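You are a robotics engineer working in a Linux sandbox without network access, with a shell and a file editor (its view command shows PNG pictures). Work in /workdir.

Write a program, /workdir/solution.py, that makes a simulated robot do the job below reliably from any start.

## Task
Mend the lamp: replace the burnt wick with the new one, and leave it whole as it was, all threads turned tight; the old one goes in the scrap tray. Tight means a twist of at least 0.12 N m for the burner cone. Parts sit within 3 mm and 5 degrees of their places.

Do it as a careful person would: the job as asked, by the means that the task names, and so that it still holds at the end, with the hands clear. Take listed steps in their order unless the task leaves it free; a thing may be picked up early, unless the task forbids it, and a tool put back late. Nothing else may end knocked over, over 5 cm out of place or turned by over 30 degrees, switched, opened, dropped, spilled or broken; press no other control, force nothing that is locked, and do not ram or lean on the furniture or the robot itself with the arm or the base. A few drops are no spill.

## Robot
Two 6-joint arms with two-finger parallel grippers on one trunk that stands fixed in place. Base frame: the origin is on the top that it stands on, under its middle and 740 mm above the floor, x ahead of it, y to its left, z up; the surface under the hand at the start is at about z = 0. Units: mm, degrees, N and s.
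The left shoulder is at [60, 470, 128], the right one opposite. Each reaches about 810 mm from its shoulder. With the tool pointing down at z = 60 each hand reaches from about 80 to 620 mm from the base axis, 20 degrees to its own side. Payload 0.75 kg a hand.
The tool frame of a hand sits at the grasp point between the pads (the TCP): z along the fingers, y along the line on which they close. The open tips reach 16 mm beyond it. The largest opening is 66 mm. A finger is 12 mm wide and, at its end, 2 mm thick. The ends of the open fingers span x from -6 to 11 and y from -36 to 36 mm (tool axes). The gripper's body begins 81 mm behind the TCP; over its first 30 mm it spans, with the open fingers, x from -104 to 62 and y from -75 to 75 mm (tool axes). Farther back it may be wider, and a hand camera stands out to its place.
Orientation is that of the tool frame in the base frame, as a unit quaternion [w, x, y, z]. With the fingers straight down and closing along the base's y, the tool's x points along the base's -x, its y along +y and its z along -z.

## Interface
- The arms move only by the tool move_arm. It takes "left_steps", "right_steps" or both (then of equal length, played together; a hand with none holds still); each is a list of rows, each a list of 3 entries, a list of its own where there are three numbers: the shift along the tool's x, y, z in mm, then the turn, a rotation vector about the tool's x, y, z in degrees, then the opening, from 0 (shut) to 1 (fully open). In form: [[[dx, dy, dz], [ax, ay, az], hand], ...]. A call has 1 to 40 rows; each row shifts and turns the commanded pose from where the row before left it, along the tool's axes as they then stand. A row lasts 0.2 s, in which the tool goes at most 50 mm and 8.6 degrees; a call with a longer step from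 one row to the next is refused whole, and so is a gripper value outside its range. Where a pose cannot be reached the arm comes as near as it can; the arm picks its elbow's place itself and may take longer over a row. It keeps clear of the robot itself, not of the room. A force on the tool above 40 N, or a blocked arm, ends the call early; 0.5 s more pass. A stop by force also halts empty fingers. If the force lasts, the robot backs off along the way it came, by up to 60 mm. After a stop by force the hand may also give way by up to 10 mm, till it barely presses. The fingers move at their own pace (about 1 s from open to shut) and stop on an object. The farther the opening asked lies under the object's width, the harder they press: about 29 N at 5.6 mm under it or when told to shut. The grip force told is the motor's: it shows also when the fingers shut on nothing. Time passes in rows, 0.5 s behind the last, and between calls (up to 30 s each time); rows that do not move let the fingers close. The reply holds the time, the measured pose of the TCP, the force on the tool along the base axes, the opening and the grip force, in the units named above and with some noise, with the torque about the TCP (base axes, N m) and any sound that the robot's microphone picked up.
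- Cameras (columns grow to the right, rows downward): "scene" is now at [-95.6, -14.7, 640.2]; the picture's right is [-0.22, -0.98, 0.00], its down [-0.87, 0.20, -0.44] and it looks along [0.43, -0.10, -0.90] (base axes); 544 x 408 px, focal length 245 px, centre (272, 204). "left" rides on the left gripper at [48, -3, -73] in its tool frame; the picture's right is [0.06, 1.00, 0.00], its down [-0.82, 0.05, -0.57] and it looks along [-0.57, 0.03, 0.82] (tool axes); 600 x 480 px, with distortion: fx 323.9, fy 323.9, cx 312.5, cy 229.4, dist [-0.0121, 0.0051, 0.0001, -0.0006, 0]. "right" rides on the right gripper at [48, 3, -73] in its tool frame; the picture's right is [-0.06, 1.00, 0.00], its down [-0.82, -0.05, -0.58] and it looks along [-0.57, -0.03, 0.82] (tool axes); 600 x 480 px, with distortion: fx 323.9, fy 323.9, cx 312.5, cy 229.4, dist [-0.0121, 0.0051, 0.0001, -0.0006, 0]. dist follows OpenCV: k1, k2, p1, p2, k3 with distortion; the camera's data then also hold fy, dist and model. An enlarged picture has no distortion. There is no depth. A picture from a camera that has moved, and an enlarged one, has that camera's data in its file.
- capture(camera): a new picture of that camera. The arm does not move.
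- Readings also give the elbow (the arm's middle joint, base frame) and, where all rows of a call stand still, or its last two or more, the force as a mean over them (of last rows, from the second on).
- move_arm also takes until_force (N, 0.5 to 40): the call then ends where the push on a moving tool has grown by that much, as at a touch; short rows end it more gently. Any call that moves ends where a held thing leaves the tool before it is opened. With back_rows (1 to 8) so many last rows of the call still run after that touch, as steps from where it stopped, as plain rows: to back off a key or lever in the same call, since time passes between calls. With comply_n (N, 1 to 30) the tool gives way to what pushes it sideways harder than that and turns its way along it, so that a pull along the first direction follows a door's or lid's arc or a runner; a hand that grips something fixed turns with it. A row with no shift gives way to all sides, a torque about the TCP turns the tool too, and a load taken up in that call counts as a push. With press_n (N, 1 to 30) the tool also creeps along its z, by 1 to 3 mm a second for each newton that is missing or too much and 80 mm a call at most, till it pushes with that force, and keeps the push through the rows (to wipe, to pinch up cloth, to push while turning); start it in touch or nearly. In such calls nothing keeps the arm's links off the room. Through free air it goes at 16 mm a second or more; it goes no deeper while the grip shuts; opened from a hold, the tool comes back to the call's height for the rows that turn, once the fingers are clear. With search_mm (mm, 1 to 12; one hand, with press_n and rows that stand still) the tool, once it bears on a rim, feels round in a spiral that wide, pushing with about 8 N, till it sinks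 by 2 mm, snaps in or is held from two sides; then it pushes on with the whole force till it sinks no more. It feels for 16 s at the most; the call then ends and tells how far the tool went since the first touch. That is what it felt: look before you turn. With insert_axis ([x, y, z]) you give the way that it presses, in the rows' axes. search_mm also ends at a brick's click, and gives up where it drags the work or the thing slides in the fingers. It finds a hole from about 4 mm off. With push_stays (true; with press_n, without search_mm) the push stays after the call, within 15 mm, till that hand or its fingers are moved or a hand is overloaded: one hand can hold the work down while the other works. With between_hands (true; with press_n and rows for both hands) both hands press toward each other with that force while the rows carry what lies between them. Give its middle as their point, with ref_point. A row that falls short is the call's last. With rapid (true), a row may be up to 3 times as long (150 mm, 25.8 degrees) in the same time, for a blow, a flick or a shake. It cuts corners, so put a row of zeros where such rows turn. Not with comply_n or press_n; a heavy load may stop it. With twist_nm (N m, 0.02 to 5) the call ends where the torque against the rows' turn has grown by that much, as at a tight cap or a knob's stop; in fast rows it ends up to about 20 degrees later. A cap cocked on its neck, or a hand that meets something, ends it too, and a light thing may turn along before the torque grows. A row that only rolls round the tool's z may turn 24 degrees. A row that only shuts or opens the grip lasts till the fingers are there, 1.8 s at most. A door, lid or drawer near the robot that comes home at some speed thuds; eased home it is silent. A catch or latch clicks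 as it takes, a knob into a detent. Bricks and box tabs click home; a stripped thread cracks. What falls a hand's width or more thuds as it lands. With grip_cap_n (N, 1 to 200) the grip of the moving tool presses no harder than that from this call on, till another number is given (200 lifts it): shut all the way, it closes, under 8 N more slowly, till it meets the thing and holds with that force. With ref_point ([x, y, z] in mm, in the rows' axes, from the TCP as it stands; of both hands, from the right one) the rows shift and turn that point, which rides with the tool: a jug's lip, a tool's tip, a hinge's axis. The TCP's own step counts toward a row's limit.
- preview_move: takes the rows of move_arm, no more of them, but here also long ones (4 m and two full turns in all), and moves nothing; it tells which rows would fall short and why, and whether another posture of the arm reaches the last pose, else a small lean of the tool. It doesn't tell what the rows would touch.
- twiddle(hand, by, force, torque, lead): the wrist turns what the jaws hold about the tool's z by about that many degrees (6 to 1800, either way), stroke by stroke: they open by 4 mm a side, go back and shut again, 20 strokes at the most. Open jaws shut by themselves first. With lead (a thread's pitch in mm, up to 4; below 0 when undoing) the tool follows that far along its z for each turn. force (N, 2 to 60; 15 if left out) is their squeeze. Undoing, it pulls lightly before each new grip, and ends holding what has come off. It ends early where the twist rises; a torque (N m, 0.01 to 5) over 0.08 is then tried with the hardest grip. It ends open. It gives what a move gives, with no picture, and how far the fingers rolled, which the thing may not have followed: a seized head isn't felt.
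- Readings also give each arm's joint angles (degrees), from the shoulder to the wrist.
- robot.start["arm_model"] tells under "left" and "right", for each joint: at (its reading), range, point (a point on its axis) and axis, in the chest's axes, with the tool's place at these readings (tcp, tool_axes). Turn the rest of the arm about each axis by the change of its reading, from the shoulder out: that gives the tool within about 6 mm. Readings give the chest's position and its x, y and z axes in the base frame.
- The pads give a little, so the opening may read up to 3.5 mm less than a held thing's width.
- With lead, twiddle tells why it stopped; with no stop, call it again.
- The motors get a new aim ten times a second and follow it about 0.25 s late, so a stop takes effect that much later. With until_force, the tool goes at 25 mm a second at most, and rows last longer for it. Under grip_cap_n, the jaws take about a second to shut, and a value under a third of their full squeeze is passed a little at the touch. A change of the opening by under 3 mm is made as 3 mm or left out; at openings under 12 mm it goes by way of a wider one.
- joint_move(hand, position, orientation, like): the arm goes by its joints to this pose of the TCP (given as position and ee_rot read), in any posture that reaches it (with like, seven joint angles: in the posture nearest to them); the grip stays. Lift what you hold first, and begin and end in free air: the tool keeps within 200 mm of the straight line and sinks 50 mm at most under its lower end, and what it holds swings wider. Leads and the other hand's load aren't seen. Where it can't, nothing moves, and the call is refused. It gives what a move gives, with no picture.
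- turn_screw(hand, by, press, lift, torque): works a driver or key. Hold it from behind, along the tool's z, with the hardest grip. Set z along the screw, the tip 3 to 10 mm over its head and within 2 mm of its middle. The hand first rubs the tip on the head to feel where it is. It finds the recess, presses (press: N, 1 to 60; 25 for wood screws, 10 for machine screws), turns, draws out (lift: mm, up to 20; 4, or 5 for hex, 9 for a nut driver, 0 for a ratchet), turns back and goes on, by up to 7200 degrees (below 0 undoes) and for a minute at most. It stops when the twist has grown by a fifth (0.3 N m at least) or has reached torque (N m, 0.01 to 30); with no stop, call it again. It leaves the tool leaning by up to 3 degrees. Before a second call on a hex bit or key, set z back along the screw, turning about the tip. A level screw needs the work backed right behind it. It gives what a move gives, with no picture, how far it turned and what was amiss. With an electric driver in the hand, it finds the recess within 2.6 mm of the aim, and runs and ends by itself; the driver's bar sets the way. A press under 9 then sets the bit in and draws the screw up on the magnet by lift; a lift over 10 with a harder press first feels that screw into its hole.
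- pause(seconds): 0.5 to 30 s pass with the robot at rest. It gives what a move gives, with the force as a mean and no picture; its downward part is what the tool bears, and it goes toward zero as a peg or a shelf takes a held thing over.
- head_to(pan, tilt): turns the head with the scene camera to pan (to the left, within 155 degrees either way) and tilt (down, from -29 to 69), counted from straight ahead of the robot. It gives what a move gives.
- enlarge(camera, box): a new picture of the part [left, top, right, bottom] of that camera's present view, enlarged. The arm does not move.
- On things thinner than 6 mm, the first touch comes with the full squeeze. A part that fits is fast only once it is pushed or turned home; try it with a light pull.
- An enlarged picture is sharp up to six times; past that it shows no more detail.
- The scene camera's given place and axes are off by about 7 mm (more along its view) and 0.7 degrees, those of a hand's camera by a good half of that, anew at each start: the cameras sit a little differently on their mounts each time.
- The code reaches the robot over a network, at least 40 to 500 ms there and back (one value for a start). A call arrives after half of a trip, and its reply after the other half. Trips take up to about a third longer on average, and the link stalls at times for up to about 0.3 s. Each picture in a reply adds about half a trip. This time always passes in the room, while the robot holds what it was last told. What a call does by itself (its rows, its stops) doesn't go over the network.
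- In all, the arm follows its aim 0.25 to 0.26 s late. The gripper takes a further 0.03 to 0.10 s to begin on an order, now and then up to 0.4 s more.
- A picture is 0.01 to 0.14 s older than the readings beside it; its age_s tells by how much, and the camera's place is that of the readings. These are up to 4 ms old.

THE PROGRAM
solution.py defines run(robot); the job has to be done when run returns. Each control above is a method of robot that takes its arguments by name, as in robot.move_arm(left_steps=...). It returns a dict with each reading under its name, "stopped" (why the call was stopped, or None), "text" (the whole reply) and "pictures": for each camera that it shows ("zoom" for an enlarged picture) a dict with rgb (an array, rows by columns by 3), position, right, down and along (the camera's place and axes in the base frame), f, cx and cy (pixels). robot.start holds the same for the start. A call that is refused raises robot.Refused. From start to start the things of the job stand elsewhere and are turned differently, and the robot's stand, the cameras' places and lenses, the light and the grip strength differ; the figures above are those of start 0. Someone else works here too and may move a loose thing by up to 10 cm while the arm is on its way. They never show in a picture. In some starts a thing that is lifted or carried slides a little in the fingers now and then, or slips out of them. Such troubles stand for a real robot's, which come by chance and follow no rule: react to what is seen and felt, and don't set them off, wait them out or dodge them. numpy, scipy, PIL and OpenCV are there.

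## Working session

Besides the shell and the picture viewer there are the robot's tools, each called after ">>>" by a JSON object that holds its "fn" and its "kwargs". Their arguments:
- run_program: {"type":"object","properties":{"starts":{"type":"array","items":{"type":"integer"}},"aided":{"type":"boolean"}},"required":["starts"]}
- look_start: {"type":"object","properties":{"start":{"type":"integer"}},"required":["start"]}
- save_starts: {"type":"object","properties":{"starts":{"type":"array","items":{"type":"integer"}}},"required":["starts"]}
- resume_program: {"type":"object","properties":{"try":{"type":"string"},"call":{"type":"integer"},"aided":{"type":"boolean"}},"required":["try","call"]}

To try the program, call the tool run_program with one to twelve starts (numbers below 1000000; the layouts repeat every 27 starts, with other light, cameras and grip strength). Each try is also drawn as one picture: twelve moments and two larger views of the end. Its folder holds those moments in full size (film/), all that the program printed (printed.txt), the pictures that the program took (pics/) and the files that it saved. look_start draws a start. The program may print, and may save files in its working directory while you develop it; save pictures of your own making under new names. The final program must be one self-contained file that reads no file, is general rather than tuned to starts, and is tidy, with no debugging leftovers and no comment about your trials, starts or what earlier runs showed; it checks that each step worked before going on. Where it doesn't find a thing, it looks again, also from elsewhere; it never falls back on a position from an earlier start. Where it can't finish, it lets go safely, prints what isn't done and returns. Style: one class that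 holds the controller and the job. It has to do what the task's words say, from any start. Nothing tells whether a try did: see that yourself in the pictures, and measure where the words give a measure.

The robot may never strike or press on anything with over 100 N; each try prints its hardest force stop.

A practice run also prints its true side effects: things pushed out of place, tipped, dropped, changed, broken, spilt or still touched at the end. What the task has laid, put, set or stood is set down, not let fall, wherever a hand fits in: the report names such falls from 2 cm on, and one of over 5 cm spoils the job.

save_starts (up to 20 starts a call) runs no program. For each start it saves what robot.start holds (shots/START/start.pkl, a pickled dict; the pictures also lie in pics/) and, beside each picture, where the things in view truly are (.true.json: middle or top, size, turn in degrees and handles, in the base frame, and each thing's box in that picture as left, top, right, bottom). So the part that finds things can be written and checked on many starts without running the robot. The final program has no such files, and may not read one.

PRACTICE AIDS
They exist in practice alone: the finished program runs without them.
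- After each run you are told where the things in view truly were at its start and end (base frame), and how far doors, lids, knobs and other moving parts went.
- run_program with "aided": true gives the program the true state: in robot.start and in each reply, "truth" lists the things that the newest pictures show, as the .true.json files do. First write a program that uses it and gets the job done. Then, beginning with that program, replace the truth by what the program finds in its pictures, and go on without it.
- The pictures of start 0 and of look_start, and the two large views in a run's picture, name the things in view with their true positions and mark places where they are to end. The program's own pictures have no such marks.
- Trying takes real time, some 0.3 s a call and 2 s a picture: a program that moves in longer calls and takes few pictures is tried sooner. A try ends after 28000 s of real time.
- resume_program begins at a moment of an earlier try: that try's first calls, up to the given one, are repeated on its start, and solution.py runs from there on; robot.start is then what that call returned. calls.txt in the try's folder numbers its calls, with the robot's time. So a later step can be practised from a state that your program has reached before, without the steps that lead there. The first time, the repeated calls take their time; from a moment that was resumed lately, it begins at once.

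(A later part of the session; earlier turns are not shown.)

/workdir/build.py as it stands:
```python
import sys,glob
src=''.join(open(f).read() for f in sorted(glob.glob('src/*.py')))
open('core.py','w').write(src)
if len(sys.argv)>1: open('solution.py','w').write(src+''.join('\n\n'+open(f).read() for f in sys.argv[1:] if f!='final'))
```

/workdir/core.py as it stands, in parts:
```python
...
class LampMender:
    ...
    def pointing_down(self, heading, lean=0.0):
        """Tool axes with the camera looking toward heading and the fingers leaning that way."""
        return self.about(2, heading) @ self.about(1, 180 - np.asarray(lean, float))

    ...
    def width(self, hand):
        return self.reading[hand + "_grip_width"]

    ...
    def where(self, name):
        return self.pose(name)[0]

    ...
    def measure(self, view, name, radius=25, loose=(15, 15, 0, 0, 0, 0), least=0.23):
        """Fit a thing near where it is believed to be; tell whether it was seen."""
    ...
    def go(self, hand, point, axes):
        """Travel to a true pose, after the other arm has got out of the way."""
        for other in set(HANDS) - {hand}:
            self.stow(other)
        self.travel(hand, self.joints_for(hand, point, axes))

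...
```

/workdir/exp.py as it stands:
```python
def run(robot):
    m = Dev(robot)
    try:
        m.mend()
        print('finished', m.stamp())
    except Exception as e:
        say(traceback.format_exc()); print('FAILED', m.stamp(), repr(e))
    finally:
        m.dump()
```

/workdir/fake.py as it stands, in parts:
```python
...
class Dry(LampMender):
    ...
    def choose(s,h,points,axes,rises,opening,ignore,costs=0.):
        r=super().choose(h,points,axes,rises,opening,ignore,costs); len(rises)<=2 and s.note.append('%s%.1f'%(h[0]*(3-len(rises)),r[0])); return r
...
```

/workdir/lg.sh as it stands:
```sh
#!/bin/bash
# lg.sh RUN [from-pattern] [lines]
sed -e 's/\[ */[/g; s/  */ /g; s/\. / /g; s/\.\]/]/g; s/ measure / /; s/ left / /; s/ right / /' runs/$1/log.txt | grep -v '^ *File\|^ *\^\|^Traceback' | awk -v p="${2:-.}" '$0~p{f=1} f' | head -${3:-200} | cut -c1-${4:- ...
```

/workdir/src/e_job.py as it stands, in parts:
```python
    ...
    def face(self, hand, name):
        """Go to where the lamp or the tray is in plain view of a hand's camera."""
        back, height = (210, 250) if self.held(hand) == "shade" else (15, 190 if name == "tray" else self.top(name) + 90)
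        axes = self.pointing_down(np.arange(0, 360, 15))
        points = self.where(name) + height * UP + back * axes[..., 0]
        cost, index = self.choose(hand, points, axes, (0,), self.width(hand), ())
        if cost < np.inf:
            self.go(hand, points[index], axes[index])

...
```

```bash
cd /workdir && python3 - <<'E'
s=open('src/e_job.py').read()
a=s.index('        axes = self.pointing_down(np.arange(0, 360, 15))\n        points = self.where(name) + height'); b=s.index('        if cost < np.inf:\n            self.go(hand, points[index], axes[index])')
s=s[:a]+'''        heading, lean = np.reshape(np.meshgrid(range(0, 360, 15), (0, -15, 15, -30, 30)), (2, -1))
        axes = self.pointing_down(heading, lean)
        points = self.where(name) + axes @ (back, 0, -height)
        cost, index = self.choose(hand, points, axes, (0,), self.width(hand), (), 0.1 * np.abs(lean))
'''+s[b:]
open('src/e_job.py','w').write(s)
E
python3 build.py dbg.py exp.py && (python3 fake.py $(seq 0 13) > /tmp/f1 2>&1 & python3 fake.py $(seq 14 26) > /tmp/f2 2>&1; wait; cat /tmp/f1 /tmp/f2 | cut -c1-330 | grep -v ' ok ' ; cat /tmp/f1 /tmp/f2 | grep -c ' ok '; cat /tmp/f1 /tmp/f2 | grep -o '\(ll\|rr\)[0-9.inf]\+' | sort | uniq -c | tr '\n' ' '); python3 tab.py
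```

```text
27
     17 ll0.0      10 ll0.1       2 ll1.5       2 ll2.1       2 ll2.4       2 ll2.5      16 ll3.0       8 ll3.1       8 ll3.2      12 rr0.0       2 rr0.2 0  |blue  213,139 y-74 |new w 212,-83 y77 |scrap 31,-156 y-64 |leafl 300,490 y-70 L [289 304 307] R [ 301 -470  326] [-12.8, 63.6] [-96 -15 640] 245.3 (408, 544) False
1  |blue  57,189 y-103 |new w 158,69 y9 |scrap 231,-233 y-129 |leafl 333,275 y-94 L [364 418 306] R [ 300 -470  326] [10.5, 68.8] [-102   11  635] 246.1 (408, 544) False
2  |blue  104,139 y-147 |new w 262,-55 y27 |scrap 40,-208 y-119 |leafl 454,420 y-97 L [285 433 307] R [ 300 -470  326] [-14.3, 68.8] [-103  -14  635] 202.7 (408, 544) False
3  |blue  160,154 y-29 |new w 121,-37 y77 |scrap 195,-222 y-101 |leafl 457,319 y-102 L [277 412 306] R [ 300 -470  326] [7.5, 55.9] [-85  10 650] 237.0 (408, 544) False
4  |blue  17,138 y-91 |new w 138,-140 y-3 TILT97 [17.0, 17.0, 52.0] |burne 17,138 y-91 |scrap 195,175 y-176 |leafl 445,413 y-76 L [295 371 337] R [ 301 -470  326] None [-113   84 1227] 465.5 (408, 544) False
5  |blue  76,189 y-109 |new w 263,3 y-47 |scrap 241,-202 y-98 |leafl 380,457 y-85 L [312 352 307] R [ 301 -470  326] [12.3, 68.8] [-102   13  635] 261.6 (408, 544) False
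6  |blue  258,-47 y-20 |new w 138,126 y43 |scrap 217,-242 y-102 |leafl 450,367 y-97 L [300 471 326] R [ 272 -227  306] [1.0, 62.7] [-93   1 641] 237.6 (408, 544) False
7  |blue  75,218 y-164 |new w 106,54 y117 |scrap 128,-160 y84 |leafl 373,464 y-102 L [267 393 306] R [ 301 -470  327] [17.3, 68.2] [-103   18  635] 282.5 (408, 544) False
8  |blue  26,134 y-72 |new w 127,142 y-42 |scrap 201,-198 y-75 |leafl 332,429 y-94 L [326 474 352] R [ 300 -470  327] [0.6, 68.8] [-101    1  635] 211.3 (408, 544) False
9  |blue  101,147 y-35 |new w 137,-14 y-173 |scrap 181,-161 y-126 |leafl 354,469 y-100 L [296 438 356] R [ 300 -470  326] None [-1363  -920   653] 560.5 (408, 544) False
10  |blue  201,113 y-17 |new w 240,-69 y114 |scrap 166,-267 y-58 |leafl 463,361 y-91 L [285 210 306] R [283 -67 305] [-16.5, 59.0] [-91 -20 646] 273.8 (408, 544) False
11  |blue  214,57 y-96 |new w 16,-134 y87 |burne 214,57 y-96 |scrap 131,-297 y-172 |leafl 410,315 y-86 L [280  76 304] R [ 268 -111  304] None [-511 -762 1075] 560.5 (408, 544) False
12  |blue  116,199 y-34 |new w 271,16 y176 |scrap 59,-206 y-67 |leafl 333,273 y-93 L [277 314 306] R [ 301 -470  327] [15.3, 65.7] [-99  17 638] 205.2 (408, 544) False
13  |blue  134,180 y-86 |new w 112,67 y-1 |scrap 242,-218 y-83 |leafl 387,381 y-101 L [260 373 307] R [ 301 -470  326] [7.9, 65.2] [-97   9 638] 204.6 (408, 544) False
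14  |blue  83,153 y-85 |new w 206,50 y154 |scrap 230,-193 y-122 |leafl 421,439 y-93 L [305 382 306] R [ 300 -470  326] [13.9, 68.8] [-103   14  635] 261.7 (408, 544) False
15  |blue  198,17 y-128 |new w 114,155 y-134 |burne 198,17 y-128 |burnt 198,17 y-128 |scrap 64,-216 y-72 L [273  98 305] R [276 -88 304] [-8.9, 64.7] [-96 -10 639] 243.5 (408, 544) False
16  |blue  228,116 y-74 |new w 165,-56 y150 |scrap 229,-239 y-84 |leafl 338,467 y-89 L [320 270 306] R [282 -72 304] [-7.7, 59.6] [-89 -10 645] 212.1 (408, 544) False
17  |blue  150,156 y-91 |new w 113,-13 y31 |scrap 139,-228 y-100 |leafl 442,455 y-103 L [295 346 350] R [ 300 -470  326] None [-1159 -1103   763] 560.5 (408, 544) False
18  |blue  219,74 y-119 |new w 71,133 y14 |scrap 219,-184 y-119 |leafl 305,384 y-90 L [310 282 306] R [281 -73 304] [-7.6, 66.2] [-98  -8 637] 211.5 (408, 544) False
19  |blue  138,105 y-51 |new w 272,1 y-12 |scrap 212,-215 y-125 |leafl 332,464 y-77 L [305 287 306] R [ 300 -470  326] [4.2, 54.8] [-83   6 651] 208.5 (408, 544) False
20  |blue  188,-4 y-59 |new w 173,135 y-91 |scrap 122,-192 y-82 L [270 105 305] R [ 302 -186  327] [-5.6, 64.1] [-95  -6 640] 272.3 (408, 544) False
21  |blue  121,164 y-72 |new w 233,49 y55 |scrap 5,-155 y-116 |leafl 327,481 y-86 L [284 434 335] R [ 300 -470  326] [-5.5, 68.7] [-101   -6  635] 269.2 (408, 544) False
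22  |blue  65,137 y-97 |new w 211,74 y94 |scrap 160,-211 y153 |leafl 414,407 y-109 L [285 378 370] R [ 300 -470  326] [-5.7, 68.8] [-101   -6  635] 215.4 (408, 544) False
23  |blue  229,91 y-35 |new w 114,136 y-9 |burne 229,91 y-35 |scrap 245,-206 y-103 |leafl 350,428 y-91 L [284 213 307] R [ 301 -470  326] [-5.9, 64.0] [-95  -7 640] 212.6 (408, 544) False
24  |blue  56,138 y-108 |new w 111,-9 y-105 |burne 56,138 y-108 |scrap 220,-111 y-104 |leafl 327,295 y-71 L [286 406 330] R [ 300 -470  326] [-1.7, 68.8] [-101   -2  635] 264.5 (408, 544) False
25  |blue  168,216 y-101 |new w 125,-105 y-44 |scrap 65,-239 y-110 |leafl 396,444 y-77 L [305 433 361] R [ 300 -470  327] [8.5, 68.8] [-102    9  635] 268.6 (408, 544) False
26  |blue  190,59 y-137 |new w 177,-66 y72 |burne 190,59 y-137 |scrap 200,-174 y-63 |leafl 382,422 y-77 L [265 120 306] R [283 -65 304] None [-205 -522  718] 468.3 (408, 544) False
27  |blue  213,139 y-74 |new w 212,-83 y77 |scrap 31,-156 y-64 |leafl 300,490 y-70 L [310 281 306] R [ 301 -470  326] [-3.3, 68.8] [-101   -3  635] 219.3 (408, 544) False
28  |blue  57,189 y-103 |new w 158,69 y9 |scrap 231,-233 y-129 |leafl 333,275 y-94 L [264 325 349] R [ 300 -470  326] [2.4, 65.3] [-96   3 638] 231.9 (408, 544) False
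29  |blue  104,139 y-147 |new w 262,-55 y27 |scrap 40,-208 y-119 |leafl 454,420 y-97 L [352 382 306] R [ 300 -470  326] None [-119  761  998] 494.9 (408, 544) False
30  |blue  160,154 y-29 |new w 121,-37 y77 |scrap 195,-222 y-101 |leafl 457,319 y-102 L [294 299 336] R [ 301 -470  326] [-4.6, 54.2] [-82  -6 652] 210.9 (408, 544) False
31  |blue  17,138 y-91 |new w 138,-140 y-3 TILT97 [17.0, 17.0, 52.0] |burne 17,138 y-91 |scrap 195,175 y-176 |leafl 445,413 y-76 L [332 422 307] R [ 300 -470  326] None [-105  179 1219] 395.4 (408, 544) False
32  |blue  76,189 y-109 |new w 263,3 y-47 |scrap 241,-202 y-98 |leafl 380,457 y-85 L [287 305 352] R [ 301 -470  326] [13.1, 68.8] [-103   13  635] 227.9 (408, 544) False
33  |blue  258,-47 y-20 |new w 138,126 y43 |scrap 217,-242 y-102 |leafl 450,367 y-97 L [301 470 330] R [ 278 -220  334] [4.7, 64.5] [-95   5 639] 232.7 (408, 544) False
34  |blue  75,218 y-164 |new w 106,54 y117 |scrap 128,-160 y84 |leafl 373,464 y-102 L [323 423 306] R [ 301 -470  327] None [-294  264 1204] 443.2 (408, 544) False
35  |blue  26,134 y-72 |new w 127,142 y-42 |burne 26,134 y-72 |scrap 201,-198 y-75 |leafl 332,429 y-94 L [360 446 306] R [ 300 -470  327] [-2.1, 68.8] [-101   -2  635] 216.3 (408, 544) False
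36  |blue  101,147 y-35 |new w 137,-14 y-173 |scrap 181,-161 y-126 |leafl 354,469 y-100 L [285 307 362] R [ 300 -470  326] None [-1049  -706   524] 560.5 (408, 544) False
37  |blue  201,113 y-17 |new w 240,-69 y114 |scrap 166,-267 y-58 |leafl 462,362 y-91 L [280 216 306] R [ 300 -470  326] None [-333 -473  964] 505.9 (408, 544) False
38  |blue  214,57 y-96 |new w 16,-134 y87 |burne 214,57 y-96 |burnt 214,57 y-96 |scrap 131,-297 y-172 |leafl 410,315 y-86 L [265 118 305] R [ 262 -124  305] [-8.2, 65.3] [-97  -9 638] 208.6 (408, 544) False
39  |blue  116,199 y-34 |new w 271,16 y176 |scrap 59,-206 y-67 |leafl 333,273 y-93 L [276 349 306] R [ 301 -470  326] [-1.4, 61.4] [-91  -2 643] 222.0 (408, 544) False
```

>>> {"fn": "run_program", "kwargs": {"starts": [0,1,2,4,5,6,9,11,14,15,20,24], "aided": true}}

```text
start 0: the program ran to its end; ended at 499 s after 340 calls; force stops 0; side effects: none; picture: runs/017_start0/film.png
truly, at the start (base frame, mm): blue lamp base middle [213.0, 139.0, 67.0], turned -74.0 degrees; new wick middle [212.0, -83.0, 26.0], turned 77.0 degrees; glass chimney middle [213.0, 139.0, 175.0], turned -74.0 degrees; lamp shade middle [213.0, 139.0, 165.0], turned -74.0 degrees; scrap tray top [31.0, -156.0, 4.0], turned -64.0 degrees; leaflet middle [300.0, 490.0, 133.0], turned -70.0 degrees
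truly, at the end (base frame, mm): blue lamp base middle [213.0, 139.0, 67.0], turned -73.0 degrees; new wick middle [213.0, 132.0, 125.0], turned 17.0 degrees; glass chimney middle [369.0, 183.0, 63.0], turned -75.0 degrees; lamp shade middle [33.0, 183.0, 38.0], turned -115.0 degrees; burner cone middle [369.0, 60.0, 16.0], turned -46.0 degrees; burnt wick middle [45.0, -148.0, 12.0], turned 100.0 degrees; scrap tray top [31.0, -156.0, 4.0], turned -64.0 degrees; scrap tray middle [31.0, -156.0, 11.0], turned -64.0 degrees; leaflet middle [300.0, 490.0, 133.0], turned -70.0 degrees
The new wick does not show in its seat
The new wick has slipped out of the fingers
FAILED c340 t499 RuntimeError('no hand can get at the new wick')

start 1: the program ran to its end; ended at 588 s after 336 calls; force stops 0; side effects: lamp font is still touched; picture: runs/017_start1/film.png
truly, at the start (base frame, mm): blue lamp base middle [57.0, 189.0, 67.0], turned -103.0 degrees; new wick middle [158.0, 69.0, 26.0], turned 9.0 degrees; glass chimney middle [57.0, 189.0, 175.0], turned -103.0 degrees; lamp shade middle [57.0, 189.0, 165.0], turned -103.0 degrees; scrap tray top [231.0, -233.0, 4.0], turned -129.0 degrees; leaflet middle [333.0, 275.0, 133.0], turned -94.0 degrees; scrap tray middle [231.0, -233.0, 11.0], turned -129.0 degrees
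truly, at the end (base frame, mm): blue lamp base middle [61.0, 291.0, 293.0], turned -82.0 degrees; new wick middle [60.0, 290.0, 352.0], turned 14.0 degrees; glass chimney middle [154.0, 303.0, 63.0], turned -74.0 degrees; lamp shade middle [255.0, -41.0, 38.0], turned -96.0 degrees; burner cone middle [60.0, 290.0, 354.0], turned 80.0 degrees; burnt wick middle [232.0, -230.0, 12.0], turned -76.0 degrees; scrap tray top [231.0, -233.0, 4.0], turned -129.0 degrees; leaflet middle [333.0, 275.0, 133.0], turned -94.0 degrees; scrap tray middle [231.0, -233.0, 11.0], turned -129.0 degrees
The cone does not show in its seat
FAILED c336 t587 RuntimeError('no hand can get at the cone')

start 2: the program ran to its end; ended at 1067 s after 598 calls; force stops 0; side effects: none; picture: runs/017_start2/film.png
truly, at the start (base frame, mm): blue lamp base middle [104.0, 139.0, 67.0], turned -147.0 degrees; new wick middle [262.0, -55.0, 26.0], turned 27.0 degrees; glass chimney middle [104.0, 139.0, 175.0], turned -147.0 degrees; lamp shade middle [104.0, 139.0, 165.0], turned -147.0 degrees; scrap tray top [40.0, -208.0, 4.0], turned -119.0 degrees; leaflet middle [454.0, 420.0, 133.0], turned -97.0 degrees
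truly, at the end (base frame, mm): blue lamp base middle [152.0, 169.0, 67.0], turned 163.0 degrees; new wick middle [152.0, 169.0, 126.0], turned -44.0 degrees; glass chimney middle [152.0, 170.0, 175.0], turned -97.0 degrees; lamp shade middle [151.0, 168.0, 165.0], turned -144.0 degrees; burner cone middle [152.0, 169.0, 128.0], turned -140.0 degrees; burnt wick middle [46.0, -182.0, 12.0], turned 162.0 degrees; scrap tray top [40.0, -208.0, 4.0], turned -119.0 degrees; leaflet middle [454.0, 420.0, 133.0], turned -97.0 degrees; scrap tray middle [40.0, -208.0, 11.0], turned -119.0 degrees
The lamp is not where it was
The lamp is not where it was
The shade is not where it was
finished c598 t1067

start 4: the program ran to its end; ended at 964 s after 502 calls; force stops 0; side effects: none; picture: runs/017_start4/film.png
truly, at the start (base frame, mm): blue lamp base middle [17.0, 138.0, 67.0], turned -91.0 degrees; new wick middle [138.0, -140.0, 8.0], turned -3.0 degrees; glass chimney middle [17.0, 138.0, 175.0], turned -91.0 degrees; lamp shade middle [17.0, 138.0, 165.0], turned -91.0 degrees; burner cone middle [17.0, 138.0, 128.0], turned -91.0 degrees; scrap tray top [195.0, 175.0, 4.0], turned -176.0 degrees; leaflet middle [445.0, 413.0, 133.0], turned -76.0 degrees; scrap tray middle [195.0, 175.0, 11.0], turned -176.0 degrees
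truly, at the end (base frame, mm): blue lamp base middle [-1.0, 136.0, 67.0], turned -90.0 degrees; new wick middle [-1.0, 136.0, 126.0], turned -84.0 degrees; glass chimney middle [-1.0, 135.0, 175.0], turned -35.0 degrees; lamp shade middle [-2.0, 136.0, 165.0], turned -30.0 degrees; burner cone middle [-1.0, 136.0, 128.0], turned -37.0 degrees; burnt wick middle [214.0, 172.0, 12.0], turned 82.0 degrees; scrap tray top [195.0, 175.0, 4.0], turned -176.0 degrees; leaflet middle [445.0, 413.0, 133.0], turned -76.0 degrees; scrap tray middle [195.0, 175.0, 11.0], turned -176.0 degrees
The lamp is not where it was
finished c502 t964

start 5: the program ran to its end; ended at 690 s after 362 calls; force stops 0; side effects: none; picture: runs/017_start5/film.png
truly, at the start (base frame, mm): blue lamp base middle [76.0, 189.0, 67.0], turned -109.0 degrees; new wick middle [263.0, 3.0, 26.0], turned -47.0 degrees; glass chimney middle [76.0, 189.0, 175.0], turned -109.0 degrees; lamp shade middle [76.0, 189.0, 165.0], turned -109.0 degrees; scrap tray top [241.0, -202.0, 4.0], turned -98.0 degrees; leaflet middle [380.0, 457.0, 133.0], turned -85.0 degrees; scrap tray middle [241.0, -202.0, 11.0], turned -98.0 degrees
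truly, at the end (base frame, mm): blue lamp base middle [76.0, 194.0, 67.0], turned -108.0 degrees; new wick middle [76.0, 194.0, 126.0], turned -66.0 degrees; glass chimney middle [75.0, 194.0, 175.0], turned -83.0 degrees; lamp shade middle [75.0, 195.0, 165.0], turned -124.0 degrees; burner cone middle [76.0, 194.0, 128.0], turned 66.0 degrees; burnt wick middle [235.0, -175.0, 12.0], turned 176.0 degrees; scrap tray top [241.0, -202.0, 4.0], turned -98.0 degrees; leaflet middle [380.0, 457.0, 133.0], turned -85.0 degrees; scrap tray middle [241.0, -202.0, 11.0], turned -98.0 degrees
finished c362 t689

start 6: the program ran to its end; ended at 711 s after 374 calls; force stops 0; side effects: none; picture: runs/017_start6/film.png
truly, at the start (base frame, mm): blue lamp base middle [258.0, -47.0, 67.0], turned -20.0 degrees; new wick middle [138.0, 126.0, 26.0], turned 43.0 degrees; glass chimney middle [258.0, -47.0, 175.0], turned -20.0 degrees; lamp shade middle [258.0, -47.0, 165.0], turned -20.0 degrees; scrap tray top [217.0, -242.0, 4.0], turned -102.0 degrees; leaflet middle [450.0, 367.0, 133.0], turned -97.0 degrees; scrap tray middle [217.0, -242.0, 11.0], turned -102.0 degrees
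truly, at the end (base frame, mm): blue lamp base middle [255.0, -52.0, 67.0], turned -21.0 degrees; new wick middle [254.0, -51.0, 126.0], turned 27.0 degrees; glass chimney middle [254.0, -52.0, 175.0], turned -154.0 degrees; lamp shade middle [253.0, -52.0, 165.0], turned -34.0 degrees; burnt wick middle [215.0, -236.0, 12.0], turned -138.0 degrees; scrap tray top [217.0, -242.0, 4.0], turned -102.0 degrees; leaflet middle [450.0, 367.0, 133.0], turned -97.0 degrees; scrap tray middle [217.0, -242.0, 11.0], turned -102.0 degrees
finished c374 t710

start 9: the program ran to its end; ended at 696 s after 377 calls; force stops 0; side effects: none; picture: runs/017_start9/film.png
truly, at the start (base frame, mm): blue lamp base middle [101.0, 147.0, 67.0], turned -35.0 degrees; new wick middle [137.0, -14.0, 26.0], turned -173.0 degrees; glass chimney middle [101.0, 147.0, 175.0], turned -35.0 degrees; lamp shade middle [101.0, 147.0, 165.0], turned -35.0 degrees; scrap tray top [181.0, -161.0, 4.0], turned -126.0 degrees; leaflet middle [354.0, 469.0, 133.0], turned -100.0 degrees
truly, at the end (base frame, mm): blue lamp base middle [98.0, 149.0, 67.0], turned -30.0 degrees; new wick middle [99.0, 149.0, 126.0], turned -169.0 degrees; glass chimney middle [98.0, 149.0, 175.0], turned -39.0 degrees; lamp shade middle [99.0, 149.0, 165.0], turned -35.0 degrees; burner cone middle [98.0, 149.0, 128.0], turned 123.0 degrees; burnt wick middle [176.0, -138.0, 12.0], turned 21.0 degrees; scrap tray top [181.0, -161.0, 4.0], turned -126.0 degrees; leaflet middle [354.0, 469.0, 133.0], turned -100.0 degrees; scrap tray middle [181.0, -161.0, 11.0], turned -126.0 degrees
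finished c377 t695

start 11: the program ran to its end; ended at 678 s after 429 calls; force stops 0; side effects: none; picture: runs/017_start11/film.png
truly, at the start (base frame, mm): blue lamp base middle [214.0, 57.0, 67.0], turned -96.0 degrees; new wick middle [16.0, -134.0, 26.0], turned 87.0 degrees; glass chimney middle [214.0, 57.0, 175.0], turned -96.0 degrees; lamp shade middle [214.0, 57.0, 165.0], turned -96.0 degrees; burner cone middle [214.0, 57.0, 128.0], turned -96.0 degrees; scrap tray top [131.0, -297.0, 4.0], turned -172.0 degrees; leaflet middle [410.0, 315.0, 133.0], turned -86.0 degrees; scrap tray middle [131.0, -297.0, 11.0], turned -172.0 degrees
truly, at the end (base frame, mm): blue lamp base middle [214.0, 61.0, 67.0], turned -96.0 degrees; new wick middle [213.0, 60.0, 126.0], turned 145.0 degrees; glass chimney middle [213.0, 61.0, 175.0], turned -107.0 degrees; lamp shade middle [212.0, 60.0, 165.0], turned -91.0 degrees; burner cone middle [214.0, 61.0, 128.0], turned 76.0 degrees; burnt wick middle [135.0, -293.0, 12.0], turned -41.0 degrees; scrap tray top [130.0, -297.0, 4.0], turned -172.0 degrees; leaflet middle [410.0, 315.0, 133.0], turned -86.0 degrees; scrap tray middle [130.0, -297.0, 11.0], turned -172.0 degrees
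finished c429 t678

start 14: the program ran to its end; ended at 707 s after 370 calls; force stops 0; side effects: none; picture: runs/017_start14/film.png
truly, at the start (base frame, mm): blue lamp base middle [83.0, 153.0, 67.0], turned -85.0 degrees; new wick middle [206.0, 50.0, 26.0], turned 154.0 degrees; glass chimney middle [83.0, 153.0, 175.0], turned -85.0 degrees; lamp shade middle [83.0, 153.0, 165.0], turned -85.0 degrees; scrap tray top [230.0, -193.0, 4.0], turned -122.0 degrees; leaflet middle [421.0, 439.0, 133.0], turned -93.0 degrees; scrap tray middle [230.0, -193.0, 11.0], turned -122.0 degrees
truly, at the end (base frame, mm): blue lamp base middle [84.0, 157.0, 67.0], turned -88.0 degrees; new wick middle [84.0, 157.0, 126.0], turned 99.0 degrees; glass chimney middle [83.0, 157.0, 175.0], turned -74.0 degrees; lamp shade middle [86.0, 157.0, 165.0], turned -102.0 degrees; burner cone middle [84.0, 157.0, 128.0], turned 54.0 degrees; burnt wick middle [219.0, -181.0, 12.0], turned -173.0 degrees; scrap tray top [230.0, -194.0, 4.0], turned -122.0 degrees; leaflet middle [421.0, 439.0, 133.0], turned -93.0 degrees; scrap tray middle [230.0, -194.0, 11.0], turned -122.0 degrees
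finished c370 t706

start 15: the program ran to its end; ended at 1238 s after 738 calls; force stops 0; side effects: none; picture: runs/017_start15/film.png
truly, at the start (base frame, mm): blue lamp base middle [198.0, 17.0, 67.0], turned -128.0 degrees; new wick middle [114.0, 155.0, 26.0], turned -134.0 degrees; glass chimney middle [198.0, 17.0, 175.0], turned -128.0 degrees; lamp shade middle [198.0, 17.0, 165.0], turned -128.0 degrees; burner cone middle [198.0, 17.0, 128.0], turned -128.0 degrees; burnt wick middle [198.0, 17.0, 126.0], turned -128.0 degrees; scrap tray top [64.0, -216.0, 4.0], turned -72.0 degrees; scrap tray middle [64.0, -216.0, 11.0], turned -72.0 degrees
truly, at the end (base frame, mm): blue lamp base middle [160.0, 33.0, 67.0], turned 77.0 degrees; new wick middle [161.0, 33.0, 126.0], turned 72.0 degrees; glass chimney middle [161.0, 33.0, 175.0], turned 92.0 degrees; lamp shade middle [162.0, 34.0, 165.0], turned -103.0 degrees; burner cone middle [160.0, 33.0, 128.0], turned -36.0 degrees; burnt wick middle [69.0, -201.0, 12.0], turned 175.0 degrees; scrap tray top [64.0, -216.0, 4.0], turned -72.0 degrees; leaflet middle [323.0, 488.0, 133.0], turned -110.0 degrees; scrap tray middle [64.0, -216.0, 11.0], turned -72.0 degrees
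The lamp is not where it was
The lamp is not where it was
The lamp is not where it was
finished c738 t1238

start 20: the program ran to its end; ended at 904 s after 483 calls; force stops 0; side effects: none; picture: runs/017_start20/film.png
truly, at the start (base frame, mm): blue lamp base middle [188.0, -4.0, 67.0], turned -59.0 degrees; new wick middle [173.0, 135.0, 26.0], turned -91.0 degrees; glass chimney middle [188.0, -4.0, 175.0], turned -59.0 degrees; lamp shade middle [188.0, -4.0, 165.0], turned -59.0 degrees; scrap tray top [122.0, -192.0, 4.0], turned -82.0 degrees; scrap tray middle [122.0, -192.0, 11.0], turned -82.0 degrees
truly, at the end (base frame, mm): blue lamp base middle [187.0, -6.0, 67.0], turned -62.0 degrees; new wick middle [187.0, -5.0, 126.0], turned -97.0 degrees; glass chimney middle [187.0, -6.0, 175.0], turned -55.0 degrees; lamp shade middle [186.0, -5.0, 165.0], turned -55.0 degrees; burnt wick middle [117.0, -190.0, 12.0], turned 81.0 degrees; scrap tray top [122.0, -192.0, 4.0], turned -82.0 degrees; leaflet middle [331.0, 515.0, 133.0], turned -87.0 degrees; scrap tray middle [122.0, -192.0, 11.0], turned -82.0 degrees
finished c483 t904

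start 24: the program ran to its end; ended at 961 s after 540 calls; force stops 0; side effects: none; picture: runs/017_start24/film.png
truly, at the start (base frame, mm): blue lamp base middle [56.0, 138.0, 67.0], turned -108.0 degrees; new wick middle [111.0, -9.0, 26.0], turned -105.0 degrees; glass chimney middle [56.0, 138.0, 175.0], turned -108.0 degrees; lamp shade middle [56.0, 138.0, 165.0], turned -108.0 degrees; burner cone middle [56.0, 138.0, 128.0], turned -108.0 degrees; scrap tray top [220.0, -111.0, 4.0], turned -104.0 degrees; leaflet middle [327.0, 295.0, 133.0], turned -71.0 degrees
truly, at the end (base frame, mm): blue lamp base middle [90.0, 134.0, 67.0], turned -15.0 degrees; new wick middle [90.0, 134.0, 126.0], turned 9.0 degrees; glass chimney middle [90.0, 135.0, 175.0], turned -93.0 degrees; lamp shade middle [91.0, 136.0, 165.0], turned -123.0 degrees; burner cone middle [90.0, 134.0, 128.0], turned 167.0 degrees; burnt wick middle [215.0, -89.0, 12.0], turned -178.0 degrees; scrap tray top [221.0, -111.0, 4.0], turned -104.0 degrees; leaflet middle [327.0, 295.0, 133.0], turned -71.0 degrees
The lamp is not where it was
finished c540 t960
```

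```bash
cd /workdir; ./lg.sh 017_start5 'cone lamp' 200 170 | awk '/chimney lamp/{exit} 1' | grep -v 'feel\|choose' | cut -c1-175 | tail -n +12
```

```text
 c225 t426 travel tcp [71.6 197.2 196.7] err [0 2.9 2.4] F [-0.3, -2.7, 5.1] Tz 0.0 w 32.8 q [-86 -17 113 -5 81 -145]
 c226 t426 shot 43 rec 109 cone ok m0.43 q0.43 s0 [71.9 196.6 167 ] d[0.4 0 -0.4] inhand [0.2 0 29.8] rot [0 -0.8] true [77 194] z165 tilt 1 yaw 65.0
 c226 t426 shot 43 rec 110 lamp ok m0.68 q0.68 s0 [71.2 194.1 0.1] d[-0.4 -0.2 0 ] true [76 190] z0 tilt 0 yaw -108.0
 c227 t428 move*1 tcp [71.3 194.7 195.2] err [-0.3 -0 1.3] F [-1.6, 9.5, -3.3] Tz 0.02 w 32.8 q [-85 -17 114 -6 80 -144]
 c232 t435 move*5 tcp [72.6 195.1 159.2] err [1 0.4 -0.7] F [0.6, -10.5, 2.3] Tz -0.03 w 32.8 q [-85 -15 119 -6 74 -144]
 c233 t435 shot 44 rec 112 cone ok m0.62 q0.62 s0 [72.3 194.4 129.7] d[0.2 -0 -0.3] inhand [0.4 -0 29.5] rot [0.1 0.2] true [78 191] z128 tilt 1 yaw 65.0
 c233 t435 shot 44 rec 113 lamp ok m0.72 q0.72 s0 [71.4 194.2 0.1] d[0.1 0.1 0 ] true [76 190] z0 tilt 0 yaw -108.0
 c235 t439 move*2 tcp [71.9 194.7 154.2] err [0.3 0.1 -0.4] F [-1.8, 9.2, -5.1] Tz 0.06 w 32.8 q [-85 -14 119 -6 74 -144]
 relax: F [0.4, 0.1, 17.1] Tz -0.1 moved [-0.2 -0.1 0.2]
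 relax: F [1.0, -2.8, 7.4] Tz 0.01 moved [-0.1 0.1 0.2]
 c245 t467 turn 295 (4, 5) {'twist_nm': 0.1} -> 294 True tcp [70.6 194.9 142.4] F [1.9, 0.2, -5.5] Tz 0.06 w 32.2 q [-86 -14 121 -5 71 149]
 true [75 192] z0 tilt 0 yaw -108.0 | true [75 192] z115 tilt 0 yaw 137.0
 c250 t479 shot 46 rec 115 lamp ok m0.67 q0.67 s0 [70.6 195.5 0.1] d[-0.8 1.3 0 ] true [75 192] z0 tilt 0 yaw -108.0
 c252 t483 move*2 tcp [70.1 195.2 144.7] err [-0.4 -0.3 -0.2] F [0.0, 7.0, -5.4] Tz 0.04 w 46.1 q [-85 -14 121 -6 72 -150]
 relax: F [0.0, 7.0, -5.4] Tz 0.04 moved [0.1 0.3 0.2]
 c254 t486 squeeze 24.2 tcp [70.6 195.5 145 ] F [0.0, -3.0, 1.1] Tz 0.02 w 32.2 q [-85 -14 121 -6 72 -150]
 relax: F [-0.7, -2.9, 6.3] Tz 0.05 moved [-0.1 0.7 0.3]
 c258 t508 turn 300 (4, 5) {'twist_nm': 0.1} -> 298 True tcp [70.6 197.2 143.2] F [-1.3, -0.5, -2.4] Tz 0.07 w 32.2 q [-86 -14 121 -5 72 148]
 true [75 194] z0 tilt 0 yaw -107.0 | true [75 194] z113 tilt 0 yaw -160.0
 c263 t520 shot 48 rec 117 lamp ok m0.70 q0.70 s0 [70.7 197.3 0.1] d[0.1 1.8 -0 ] true [76 194] z0 tilt 0 yaw -107.0
 c265 t524 move*2 tcp [70.3 196.7 143.4] err [-0.4 -0.6 0.2] F [-1.1, 8.8, -2.4] Tz -0.04 w 46.1 q [-86 -14 121 -6 71 -150]
 relax: F [-1.1, 8.8, -2.4] Tz -0.04 moved [0.8 -0.3 -0 ]
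 c267 t527 squeeze 24.5 tcp [70.6 196.7 143.3] F [0.6, -3.5, 2.0] Tz -0.04 w 32.3 q [-85 -14 121 -6 71 -149]
 !! call 269 move_arm | stopped in row 26 (left hand): the torque grew by the amount asked; the commanded pose is now the measured one | joints allow a turn about the too
 relax: F [1.1, -0.7, 1.6] Tz -0.22 moved [-0 -0 0]
 c270 t538 turn 299 (4, 5) {'twist_nm': 0.1} -> 124 False tcp [70.5 198.4 142.3] F [1.2, 0.6, 0.4] Tz -0.21 w 32.3 q [-86 -14 121 -6 72 -25]
 true [76 194] z0 tilt 0 yaw -107.0 | true [76 194] z112 tilt 0 yaw 77.0
 !! call 273 move_arm | stopped in row 18 (left hand): the torque grew by the amount asked; the commanded pose is now the measured one | joints allow a turn about the too
 relax: F [-0.4, -0.6, 1.8] Tz -0.07 moved [0 0 0]
 c274 t548 turn 20 (6, 1) {'twist_nm': 0.2} -> 14 False tcp [70.6 198.7 140.4] F [0.9, -0.5, 1.3] Tz -0.06 w 32.2 q [-85 -14 122 -6 71 -11]
 true [76 194] z0 tilt 0 yaw -108.0 | true [76 194] z112 tilt 0 yaw 66.0
 relax: F [0.9, -0.5, 1.3] Tz -0.06 moved [0 -0 0.1]
 c278 t555 move*1 tcp [71.5 198.7 189.7] err [0.7 0 -2.3] F [-1.4, -2.9, -6.9] Tz 0.02 w 54.1 q [-85 -16 114 -6 81 -12]
 c280 t556 shot 51 rec 120 lamp ok m0.72 q0.72 s1 [70.9 197.4 0.1] d[0.2 0.1 0 ] true [76 194] z0 tilt 0 yaw -108.0
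 c280 t556 shot 51 sits cone True m0.55 q0.77 s1 d[0.1 -0.5 0.3 -1.6 0 0 ] true [76 194] z112 tilt 0 yaw 66.0 | true [76 194] z0 tilt 0 yaw -108.0
```

```bash
cd /workdir && cat > sm.sh <<'E'
#!/bin/bash
# sm.sh RUN : one line per step and mishap
sed -e 's/\[ */[/g; s/  */ /g; s/\. / /g; s/\.\]/]/g' runs/$1/log.txt | awk '
/=====/{printf "\n%s %s>%s:", $2,$4,$NF; next}
/ turn /{match($0,/-> [0-9]+ [A-Z]/); printf " T%s", substr($0,RSTART+3,RLENGTH-3); next}
/^ true/{printf "(%s%s %s y%d)", $2,$3,$4,$8; next}
/####/{printf " #%s", $3; next}
/ sits /{match($0,/m[-0-9.]+/); s=$0; sub(/.* sits /,"",s); split(s,a," m"); printf " sits:%s m%s", a[1], substr(a[2],1,4); next}
/measure.* NO /{printf " NO:%s(%s)", $9, $11; next}
/feel/{if(!f)printf " f"; f=1; next}
{f=0}
END{print ""}' | grep -v '^ NO'
E
chmod +x sm.sh; for s in 2 15 24 4 20; do echo "== $s"; ./sm.sh 017_start$s | grep 'cone\|#\|lamp:' | cut -c1-700; done
```

```text
== 2
c73 cone>table: T39 T([104139] z0 y-147) T260 T([104139] z0 y-147) T300 T([104139] z0 y-147) T210 T([98142] z0 y-147) f
c166 new>lamp: NO:new(NO) NO:new(NO) f sits:new wick True m0.47
c211 cone>lamp: f T302 T([98144] z0 y-148) T300 T([98146] z0 y-149) NO:lamp(m0.12) #lamp NO:lamp(m0.40) NO:lamp(m0.42) T39 T([119149] z0 y34) T260 T([119149] z0 y34) T299 T([119149] z0 y34) T212 T([119149] z0 y34) f T299 T([119151] z0 y33) T300 T([117153] z0 y30) NO:lamp(m0.11) #lamp NO:lamp(m0.39) T40 T([151162] z0 y166) T260 T([152163] z0 y167) T300 T([152163] z0 y167) T209 T([152163] z0 y167) f T293 T([152167] z0 y164) T300 T([152168] z0 y164) T T137 F([152169] z0 y163) T T6 F([152169] z0 y163) sits:cone True m0.52
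c492 chimney>lamp: f sits:chimney True m0.44
c531 shade>lamp: NO:shade(m0.10) #shade sits:shade False m0.14 NO:shade(m0.45) f sits:shade True m0.77
== 15
c77 cone>table: T40 T([19817] z0 y-128) T260 T([19817] z0 y-128) T299 T([19817] z0 y-128) T211 T([19817] z0 y-128) f
c173 new>lamp: NO:new(NO) NO:new(NO) f NO:new(NO) f sits:new wick True m0.50
c233 cone>lamp: f f T290 T([19725] z0 y-127) NO:lamp(m0.09) #lamp NO:lamp(m0.30) T40 T([1833] z0 y16) T260 T([1833] z0 y16) T300 T([1833] z0 y16) T211 T([1833] z0 y16) f T295 T([1844] z1 y15) NO:lamp(m0.13) #lamp NO:lamp(m0.34) T40 T([20010] z0 y44) T259 T([20010] z0 y43) T300 T([20011] z0 y44) T210 T([20011] z0 y44) f T293 T([20313] z3 y44) NO:lamp(m0.12) #lamp NO:lamp(m0.38) T40 T([16130] z0 y77) T260 T([16131] z0 y77) T301 T([16131] z0 y77) T208 T([16131] z0 y78) f T297 T([16131] z0 y77) T300 T([16131] z0 y77) T300 T([16132] z0 y77) T T107 F([16133] z0 y77) T T16 F([16033] z0 y77) sits:cone True m0.55
c651 chimney>lamp: f sits:chimney True m0.48
c696 shade>lamp: f sits:shade True m0.74
== 24
c70 cone>table: T40 T([56138] z0 y-108) T260 T([56138] z0 y-108) T301 T([56138] z0 y-108) T209 T([56138] z0 y-108) f
c170 new>lamp: f sits:new wick True m0.56
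c212 cone>lamp: f T302 T([56138] z0 y-109) T299 T([54142] z0 y-113) T300 T([54145] z0 y-114) NO:lamp(m0.09) #lamp NO:lamp(m0.41) T40 T([94129] z0 y-12) T260 T([94129] z0 y-12) T300 T([94129] z0 y-12) T210 T([94129] z0 y-12) f T296 T([91133] z0 y-14) T300 T([90133] z0 y-15) T T112 F([90134] z0 y-15) T T11 F([90134] z0 y-15) sits:cone True m0.56
c420 chimney>lamp: f f sits:chimney True m0.48
c471 shade>lamp: f f f sits:shade True m0.79
== 4
c62 cone>table: T40 T([17138] z0 y-91) T259 T([17138] z0 y-91) T299 T([17138] z0 y-91) T211 T([15138] z0 y-90) f
c152 new>lamp: f f f sits:new wick True m0.42
c250 cone>lamp: f T300 T([6144] z0 y-98) NO:lamp(m0.14) #lamp NO:lamp(None) NO:lamp(m0.42) NO:lamp(m0.40) NO:lamp(None) NO:lamp(m0.38) T40 T([0138] z0 y-91) T259 T([0138] z0 y-91) T300 T([0138] z0 y-90) T211 T([0138] z0 y-90) f T292 T([5137] z0 y-90) T299 T([-1135] z0 y-90) T T126 F([-1136] z0 y-91) T T7 F([-1136] z0 y-91) sits:cone True m0.43
c418 chimney>lamp: f sits:chimney True m0.52
c459 shade>lamp: f sits:shade True m0.71
== 20
c74 cone>table: T40 T([187-5] z0 y-59) T260 T([187-5] z0 y-59) T300 T([185-3] z0 y-58) T210 T([185-3] z0 y-58) f
c172 new>lamp: NO:new(NO) f f f f f f f sits:new wick True m0.51
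c301 cone>lamp: f T295 T([187-4] z1 y-59) T300 T([188-6] z0 y-61) T T117 F([188-6] z0 y-61) T19 T([188-7] z0 y-61) T T17 F([187-6] z0 y-62) sits:cone True m0.56
c389 chimney>lamp: f sits:chimney True m0.50
c433 shade>lamp: f f sits:shade True m0.74
```

```bash
cd /workdir && ./lg.sh 017_start2 'cone lamp' 90 170 | awk '/####/{print; exit} 1' | grep -v 'choose' | cut -c1-175 | tail -n 32;  echo; ./lg.sh 017_start15 'cone lamp' 90 170 | awk '/####/{print; exit} 1' | grep -v 'choose' | cut -c1-175 | tail -n 32
```

```text
 c217 t360 shot 41 rec 105 cone ok m0.67 q0.67 s0 [257.6 342.1 0 ] d[-0 -0 -0] true [255 344] z0 tilt 0 yaw 34.0
 c220 t365 move*2 tcp [256.9 342.2 29.6] err [-0.8 0.1 -0.9] F [-8.9, 4.2, 1.0] Tz 0.04 w 58.3 q [-33 -9 142 1 47 -112]
 c221 t365 shot 42 rec 107 cone ok m0.54 q0.54 s0 [257.5 342.1 -0 ] d[-0.1 0 -0 ] true [255 344] z0 tilt 0 yaw 34.0
 relax: F [-8.9, 4.2, 1.0] Tz 0.04 moved [-0.2 -0.1 0.1]
 c223 t368 squeeze 33.4 tcp [256.4 341.7 30 ] F [2.9, -2.3, -0.2] Tz -0.01 w 32.0 q [-33 -9 142 0 47 -111]
 c224 t370 move*1 tcp [256.7 341.7 70 ] err [0.4 -0 -0 ] F [-0.3, 0.4, -9.6] Tz 0.02 w 32.0 q [-33 -15 138 0 57 -111]
 c225 t374 travel tcp [101.2 140.1 191.1] err [2.1 -0.1 -3 ] F [0.0, 10.3, -4.1] Tz -0.04 w 32.0 q [-83 -5 103 1 82 -152]
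 c226 t374 shot 43 rec 109 cone ok m0.52 q0.52 s0 [101.5 141.1 161.2] d[-0.2 0.1 -0.1] inhand [-0.9 0.1 29.9] rot [-0.1 0.2] true [101 143] z161 tilt 1 yaw 26.0
 c226 t374 shot 43 rec 110 lamp ok m0.64 q0.64 s1 [99.2 140.2 0 ] d[-0 -0.6 0 ] true [98 142] z0 tilt 0 yaw -147.0
 c227 t376 move*1 tcp [98.1 138.8 193.8] err [-0.8 -0.5 -0.1] F [0.5, 1.2, -7.7] Tz -0.01 w 32.0 q [-84 -5 103 1 83 -152]
 c228 t378 move*1 tcp [98.6 139.4 160.7] err [-0.3 0.1 0.7] F [-0.6, -1.7, 6.0] Tz 0.06 w 32.0 q [-83 -4 108 0 76 -152]
 c229 t378 shot 44 rec 112 cone ok m0.60 q0.60 s0 [98.8 140 131 ] d[0.1 -0 -0.2] inhand [-0.8 0.1 29.7] rot [-0 0.2] true [98 142] z131 tilt 0 yaw 26.0
 c229 t378 shot 44 rec 113 lamp ok m0.68 q0.68 s0 [99.3 140.2 0 ] d[0.1 -0 -0 ] true [98 142] z0 tilt 0 yaw -147.0
 c232 t382 move*3 tcp [99.7 139.4 154.7] err [0.6 -0.1 -0 ] F [-0.5, 2.5, -7.6] Tz 0.02 w 32.0 q [-83 -3 108 1 75 -152]
 c233 t383 feel 6.5 tcp [97.5 138.7 150.8] err [-1.5 -0.8 5.1] F [2.4, -10.8, 3.4] Tz -0.06 w 32.0 q [-84 -3 109 1 74 -153]
 c234 t384 feel 4.0 tcp [98.4 139.8 149.3] err [-0.7 0.3 3.6] F [0.4, -11.9, 3.3] Tz 0.01 w 32.0 q [-83 -3 109 0 74 -152]
 c235 t385 feel 1.5 tcp [99.5 139.7 148 ] err [0.4 0.2 2.3] F [-1.2, -3.1, 5.2] Tz 0.02 w 32.0 q [-83 -3 110 0 74 -152]
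 c236 t386 feel -1.0 tcp [99 139.2 146 ] err [-0.1 -0.3 0.3] F [0.4, -0.6, 7.6] Tz 0.06 w 32.0 q [-83 -3 110 1 73 -152]
 c237 t386 feel -3.5 tcp [99 139.1 145.9] err [-0.1 -0.4 0.2] F [-0.6, -1.5, 17.8] Tz 0.06 w 32.0 q [-83 -3 110 1 73 -152]
 relax: F [-0.6, -1.5, 17.8] Tz 0.06 moved [0.2 0.4 0.1]
 relax: F [-0.1, -6.3, 12.6] Tz 0.06 moved [-0 0.7 -0 ]
 c242 t407 turn 302 (4, 5) {'twist_nm': 0.1} -> 302 True tcp [100 140.7 143.9] F [-1.3, 4.3, -6.3] Tz -0.02 w 32.0 q [-83 -3 110 1 74 150]
 true [98 144] z0 tilt 0 yaw -148.0 | true [98 144] z115 tilt 0 yaw 84.0
 c247 t419 shot 46 rec 115 lamp ok m0.63 q0.63 s0 [99.3 141.8 0 ] d[0 1.5 -0 ] true [98 144] z0 tilt 0 yaw -148.0
 c252 t424 move*5 tcp [99.3 141.9 143.9] err [-0 0.1 -0.9] F [2.2, -11.7, 0.3] Tz -0.04 w 46.1 q [-83 -4 111 0 73 -150]
 relax: F [2.2, -11.7, 0.3] Tz -0.04 moved [-0.3 0 0.1]
 c254 t427 squeeze 33.2 tcp [98.9 141.9 144.1] F [-0.2, 3.3, 0.0] Tz -0.01 w 32.4 q [-83 -4 111 0 73 -150]
 relax: F [-1.0, -0.8, 5.8] Tz 0.01 moved [0.2 0.6 -0.1]
 c258 t445 turn 300 (4, 5) {'twist_nm': 0.1} -> 300 True tcp [98.7 143.1 141.5] F [-0.9, 6.0, -3.3] Tz -0.04 w 32.0 q [-83 -3 111 1 73 150]
 true [98 146] z0 tilt 0 yaw -149.0 | true [98 146] z113 tilt 0 yaw 144.0
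 c263 t456 shot 48 rec 117 lamp NO m0.12 q0.12 s0 [99.3 141.8 0 ] d[0 0 0] true [126 152] z0 tilt 0 yaw 40.0
 #### recover lamp NoneType: None

 c247 t385 squeeze 33.3 tcp [199.7 201.4 30.8] F [-0.6, -0.3, -0.7] Tz -0.04 w 32.9 q [-64 3 128 4 49 38]
 c248 t387 move*1 tcp [200.2 202.7 68.7] err [0.5 1.3 -2 ] F [-0.4, -0.6, -9.1] Tz -0.02 w 32.9 q [-64 -2 125 4 57 38]
 c249 t394 travel tcp [201.3 13.9 196.8] err [1.2 0 2 ] F [-3.8, 13.3, -4.7] Tz -0.01 w 32.9 q [-74 24 62 4 93 -143]
 c250 t394 shot 44 rec 112 cone ok m0.51 q0.52 s1 [201.2 13.3 166.4] d[-0.1 0.1 -0.4] inhand [0.7 0.1 30.4] rot [-0.1 -1 ] true [199 19] z167 tilt 0 yaw 43.0
 c250 t394 shot 44 rec 113 lamp ok m0.64 q0.64 s0 [199.9 12.4 0.1] d[0 -0.6 -0 ] true [197 17] z0 tilt 0 yaw -128.0
 c255 t400 move*5 tcp [200.2 14.4 195.4] err [-0 0.9 0.9] F [2.1, -8.0, 3.9] Tz 0.02 w 32.9 q [-74 23 64 4 92 -142]
 c260 t406 move*5 tcp [200.9 14.1 160.6] err [0.7 0.6 0.1] F [-2.3, 6.4, -0.3] Tz 0.02 w 32.9 q [-74 24 70 4 85 -143]
 c261 t406 shot 45 rec 115 cone ok m0.42 q0.43 s3 [200.8 13.6 131.7] d[-0.6 -0 -1.6] inhand [0.1 0 28.8] rot [-0.1 -6.2] true [198 18] z129 tilt 1 yaw 43.0
 c261 t406 shot 45 rec 116 lamp ok m0.69 q0.69 s0 [199.9 12.5 0.1] d[0 0 -0] true [197 17] z0 tilt 0 yaw -128.0
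 c266 t412 move*5 tcp [200.1 15 156.4] err [-0.9 -0.4 2.7] F [-3.4, 11.6, -4.2] Tz 0.05 w 32.9 q [-73 20 77 0 77 -141]
 c267 t412 feel 9.2 tcp [200.6 15.1 155.7] err [-0.3 -0.3 11 ] F [-5.7, 15.0, -4.8] Tz 0.03 w 32.9 q [-73 20 76 -0 78 -140]
 c268 t413 feel 6.7 tcp [201.1 15.2 152.7] err [0.1 -0.2 7.9] F [-0.1, -1.8, 5.7] Tz 0.03 w 32.9 q [-73 20 77 -0 77 -140]
 c269 t414 feel 4.2 tcp [201.2 15.6 150.5] err [0.2 0.2 5.8] F [-0.6, -2.0, 6.1] Tz 0.02 w 32.9 q [-73 21 77 -0 77 -140]
 c270 t415 feel 1.7 tcp [201.7 15.8 148.2] err [0.7 0.4 3.5] F [2.1, -6.3, 8.5] Tz 0.01 w 32.9 q [-72 21 78 -0 77 -140]
 c271 t416 feel -0.8 tcp [202.2 15.5 147.9] err [1.2 0.1 3.2] F [4.3, -8.6, 15.7] Tz 0.02 w 32.9 q [-72 21 78 -0 76 -140]
 relax: F [4.3, -8.6, 15.7] Tz 0.02 moved [0.1 0 0 ]
 c273 t419 move*1 tcp [202.6 17 153.2] err [0.4 1.5 -0.7] F [-1.2, 3.1, -6.3] Tz 0.0 w 32.9 q [-72 21 77 -0 78 -140]
 c278 t424 move*5 tcp [200.7 15.7 158.7] err [0.5 -0.4 -0 ] F [3.4, -9.0, 4.6] Tz -0.03 w 32.9 q [-73 20 76 -0 78 -140]
 c279 t424 shot 46 rec 118 cone ok m0.58 q0.59 s1 [199.7 13.4 129 ] d[-1 0 1] inhand [-0.9 0.1 29.8] rot [-0 -6.6] true [198 20] z127 tilt 0 yaw 44.0
 c279 t424 shot 46 rec 119 lamp ok m0.65 q0.65 s1 [201.8 17.5 0.1] d[1.9 5 -0 ] true [199 22] z0 tilt 0 yaw -128.0
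 c284 t430 move*5 tcp [201.5 20.1 156.5] err [-0.5 -0.4 1.7] F [0.3, -2.6, 5.8] Tz -0.06 w 32.9 q [-72 19 78 -0 77 -141]
 c285 t430 feel 8.2 tcp [201.5 20 154 ] err [-0.5 -0.5 8.2] F [-4.2, 16.1, -4.1] Tz 0.01 w 32.9 q [-72 20 78 -0 77 -140]
 c286 t431 feel 5.7 tcp [200.9 20.4 149.8] err [-1.1 -0.1 4 ] F [3.6, -13.2, 3.7] Tz 0.04 w 32.9 q [-72 20 79 -1 76 -139]
 c287 t432 feel 3.2 tcp [200.1 20 149.1] err [-1.9 -0.5 3.3] F [4.6, -14.9, 6.2] Tz -0.03 w 32.6 q [-73 19 79 0 76 -140]
 c288 t433 feel 0.7 tcp [198.8 19 148.5] err [-3.2 -1.5 2.7] F [-0.6, -6.7, 16.3] Tz -0.02 w 32.6 q [-72 19 80 -1 75 -140]
 c289 t434 feel -1.8 tcp [198.8 19 148.5] err [-3.2 -1.5 2.7] F [-2.2, -5.8, 17.5] Tz 0.0 w 32.6 q [-72 19 80 -1 75 -140]
 relax: F [-2.2, -5.8, 17.5] Tz 0.0 moved [0.3 0.5 0.1]
 relax: F [-3.2, 4.6, 3.6] Tz 0.08 moved [1.4 0.5 0.4]
 c294 t457 turn 290 (4, 5) {'twist_nm': 0.1} -> 290 True tcp [202 21.9 142.5] F [-4.2, 7.8, -4.6] Tz -0.04 w 32.6 q [-72 20 80 -1 76 150]
 true [197 25] z0 tilt 1 yaw -127.0 | true [198 26] z115 tilt 2 yaw 123.0
 c299 t468 shot 48 rec 121 lamp NO m0.09 q0.09 s0 [201.8 17.5 0.1] d[0 0 0] true [175 3] z0 tilt 0 yaw 14.0
 #### recover lamp NoneType: None
```

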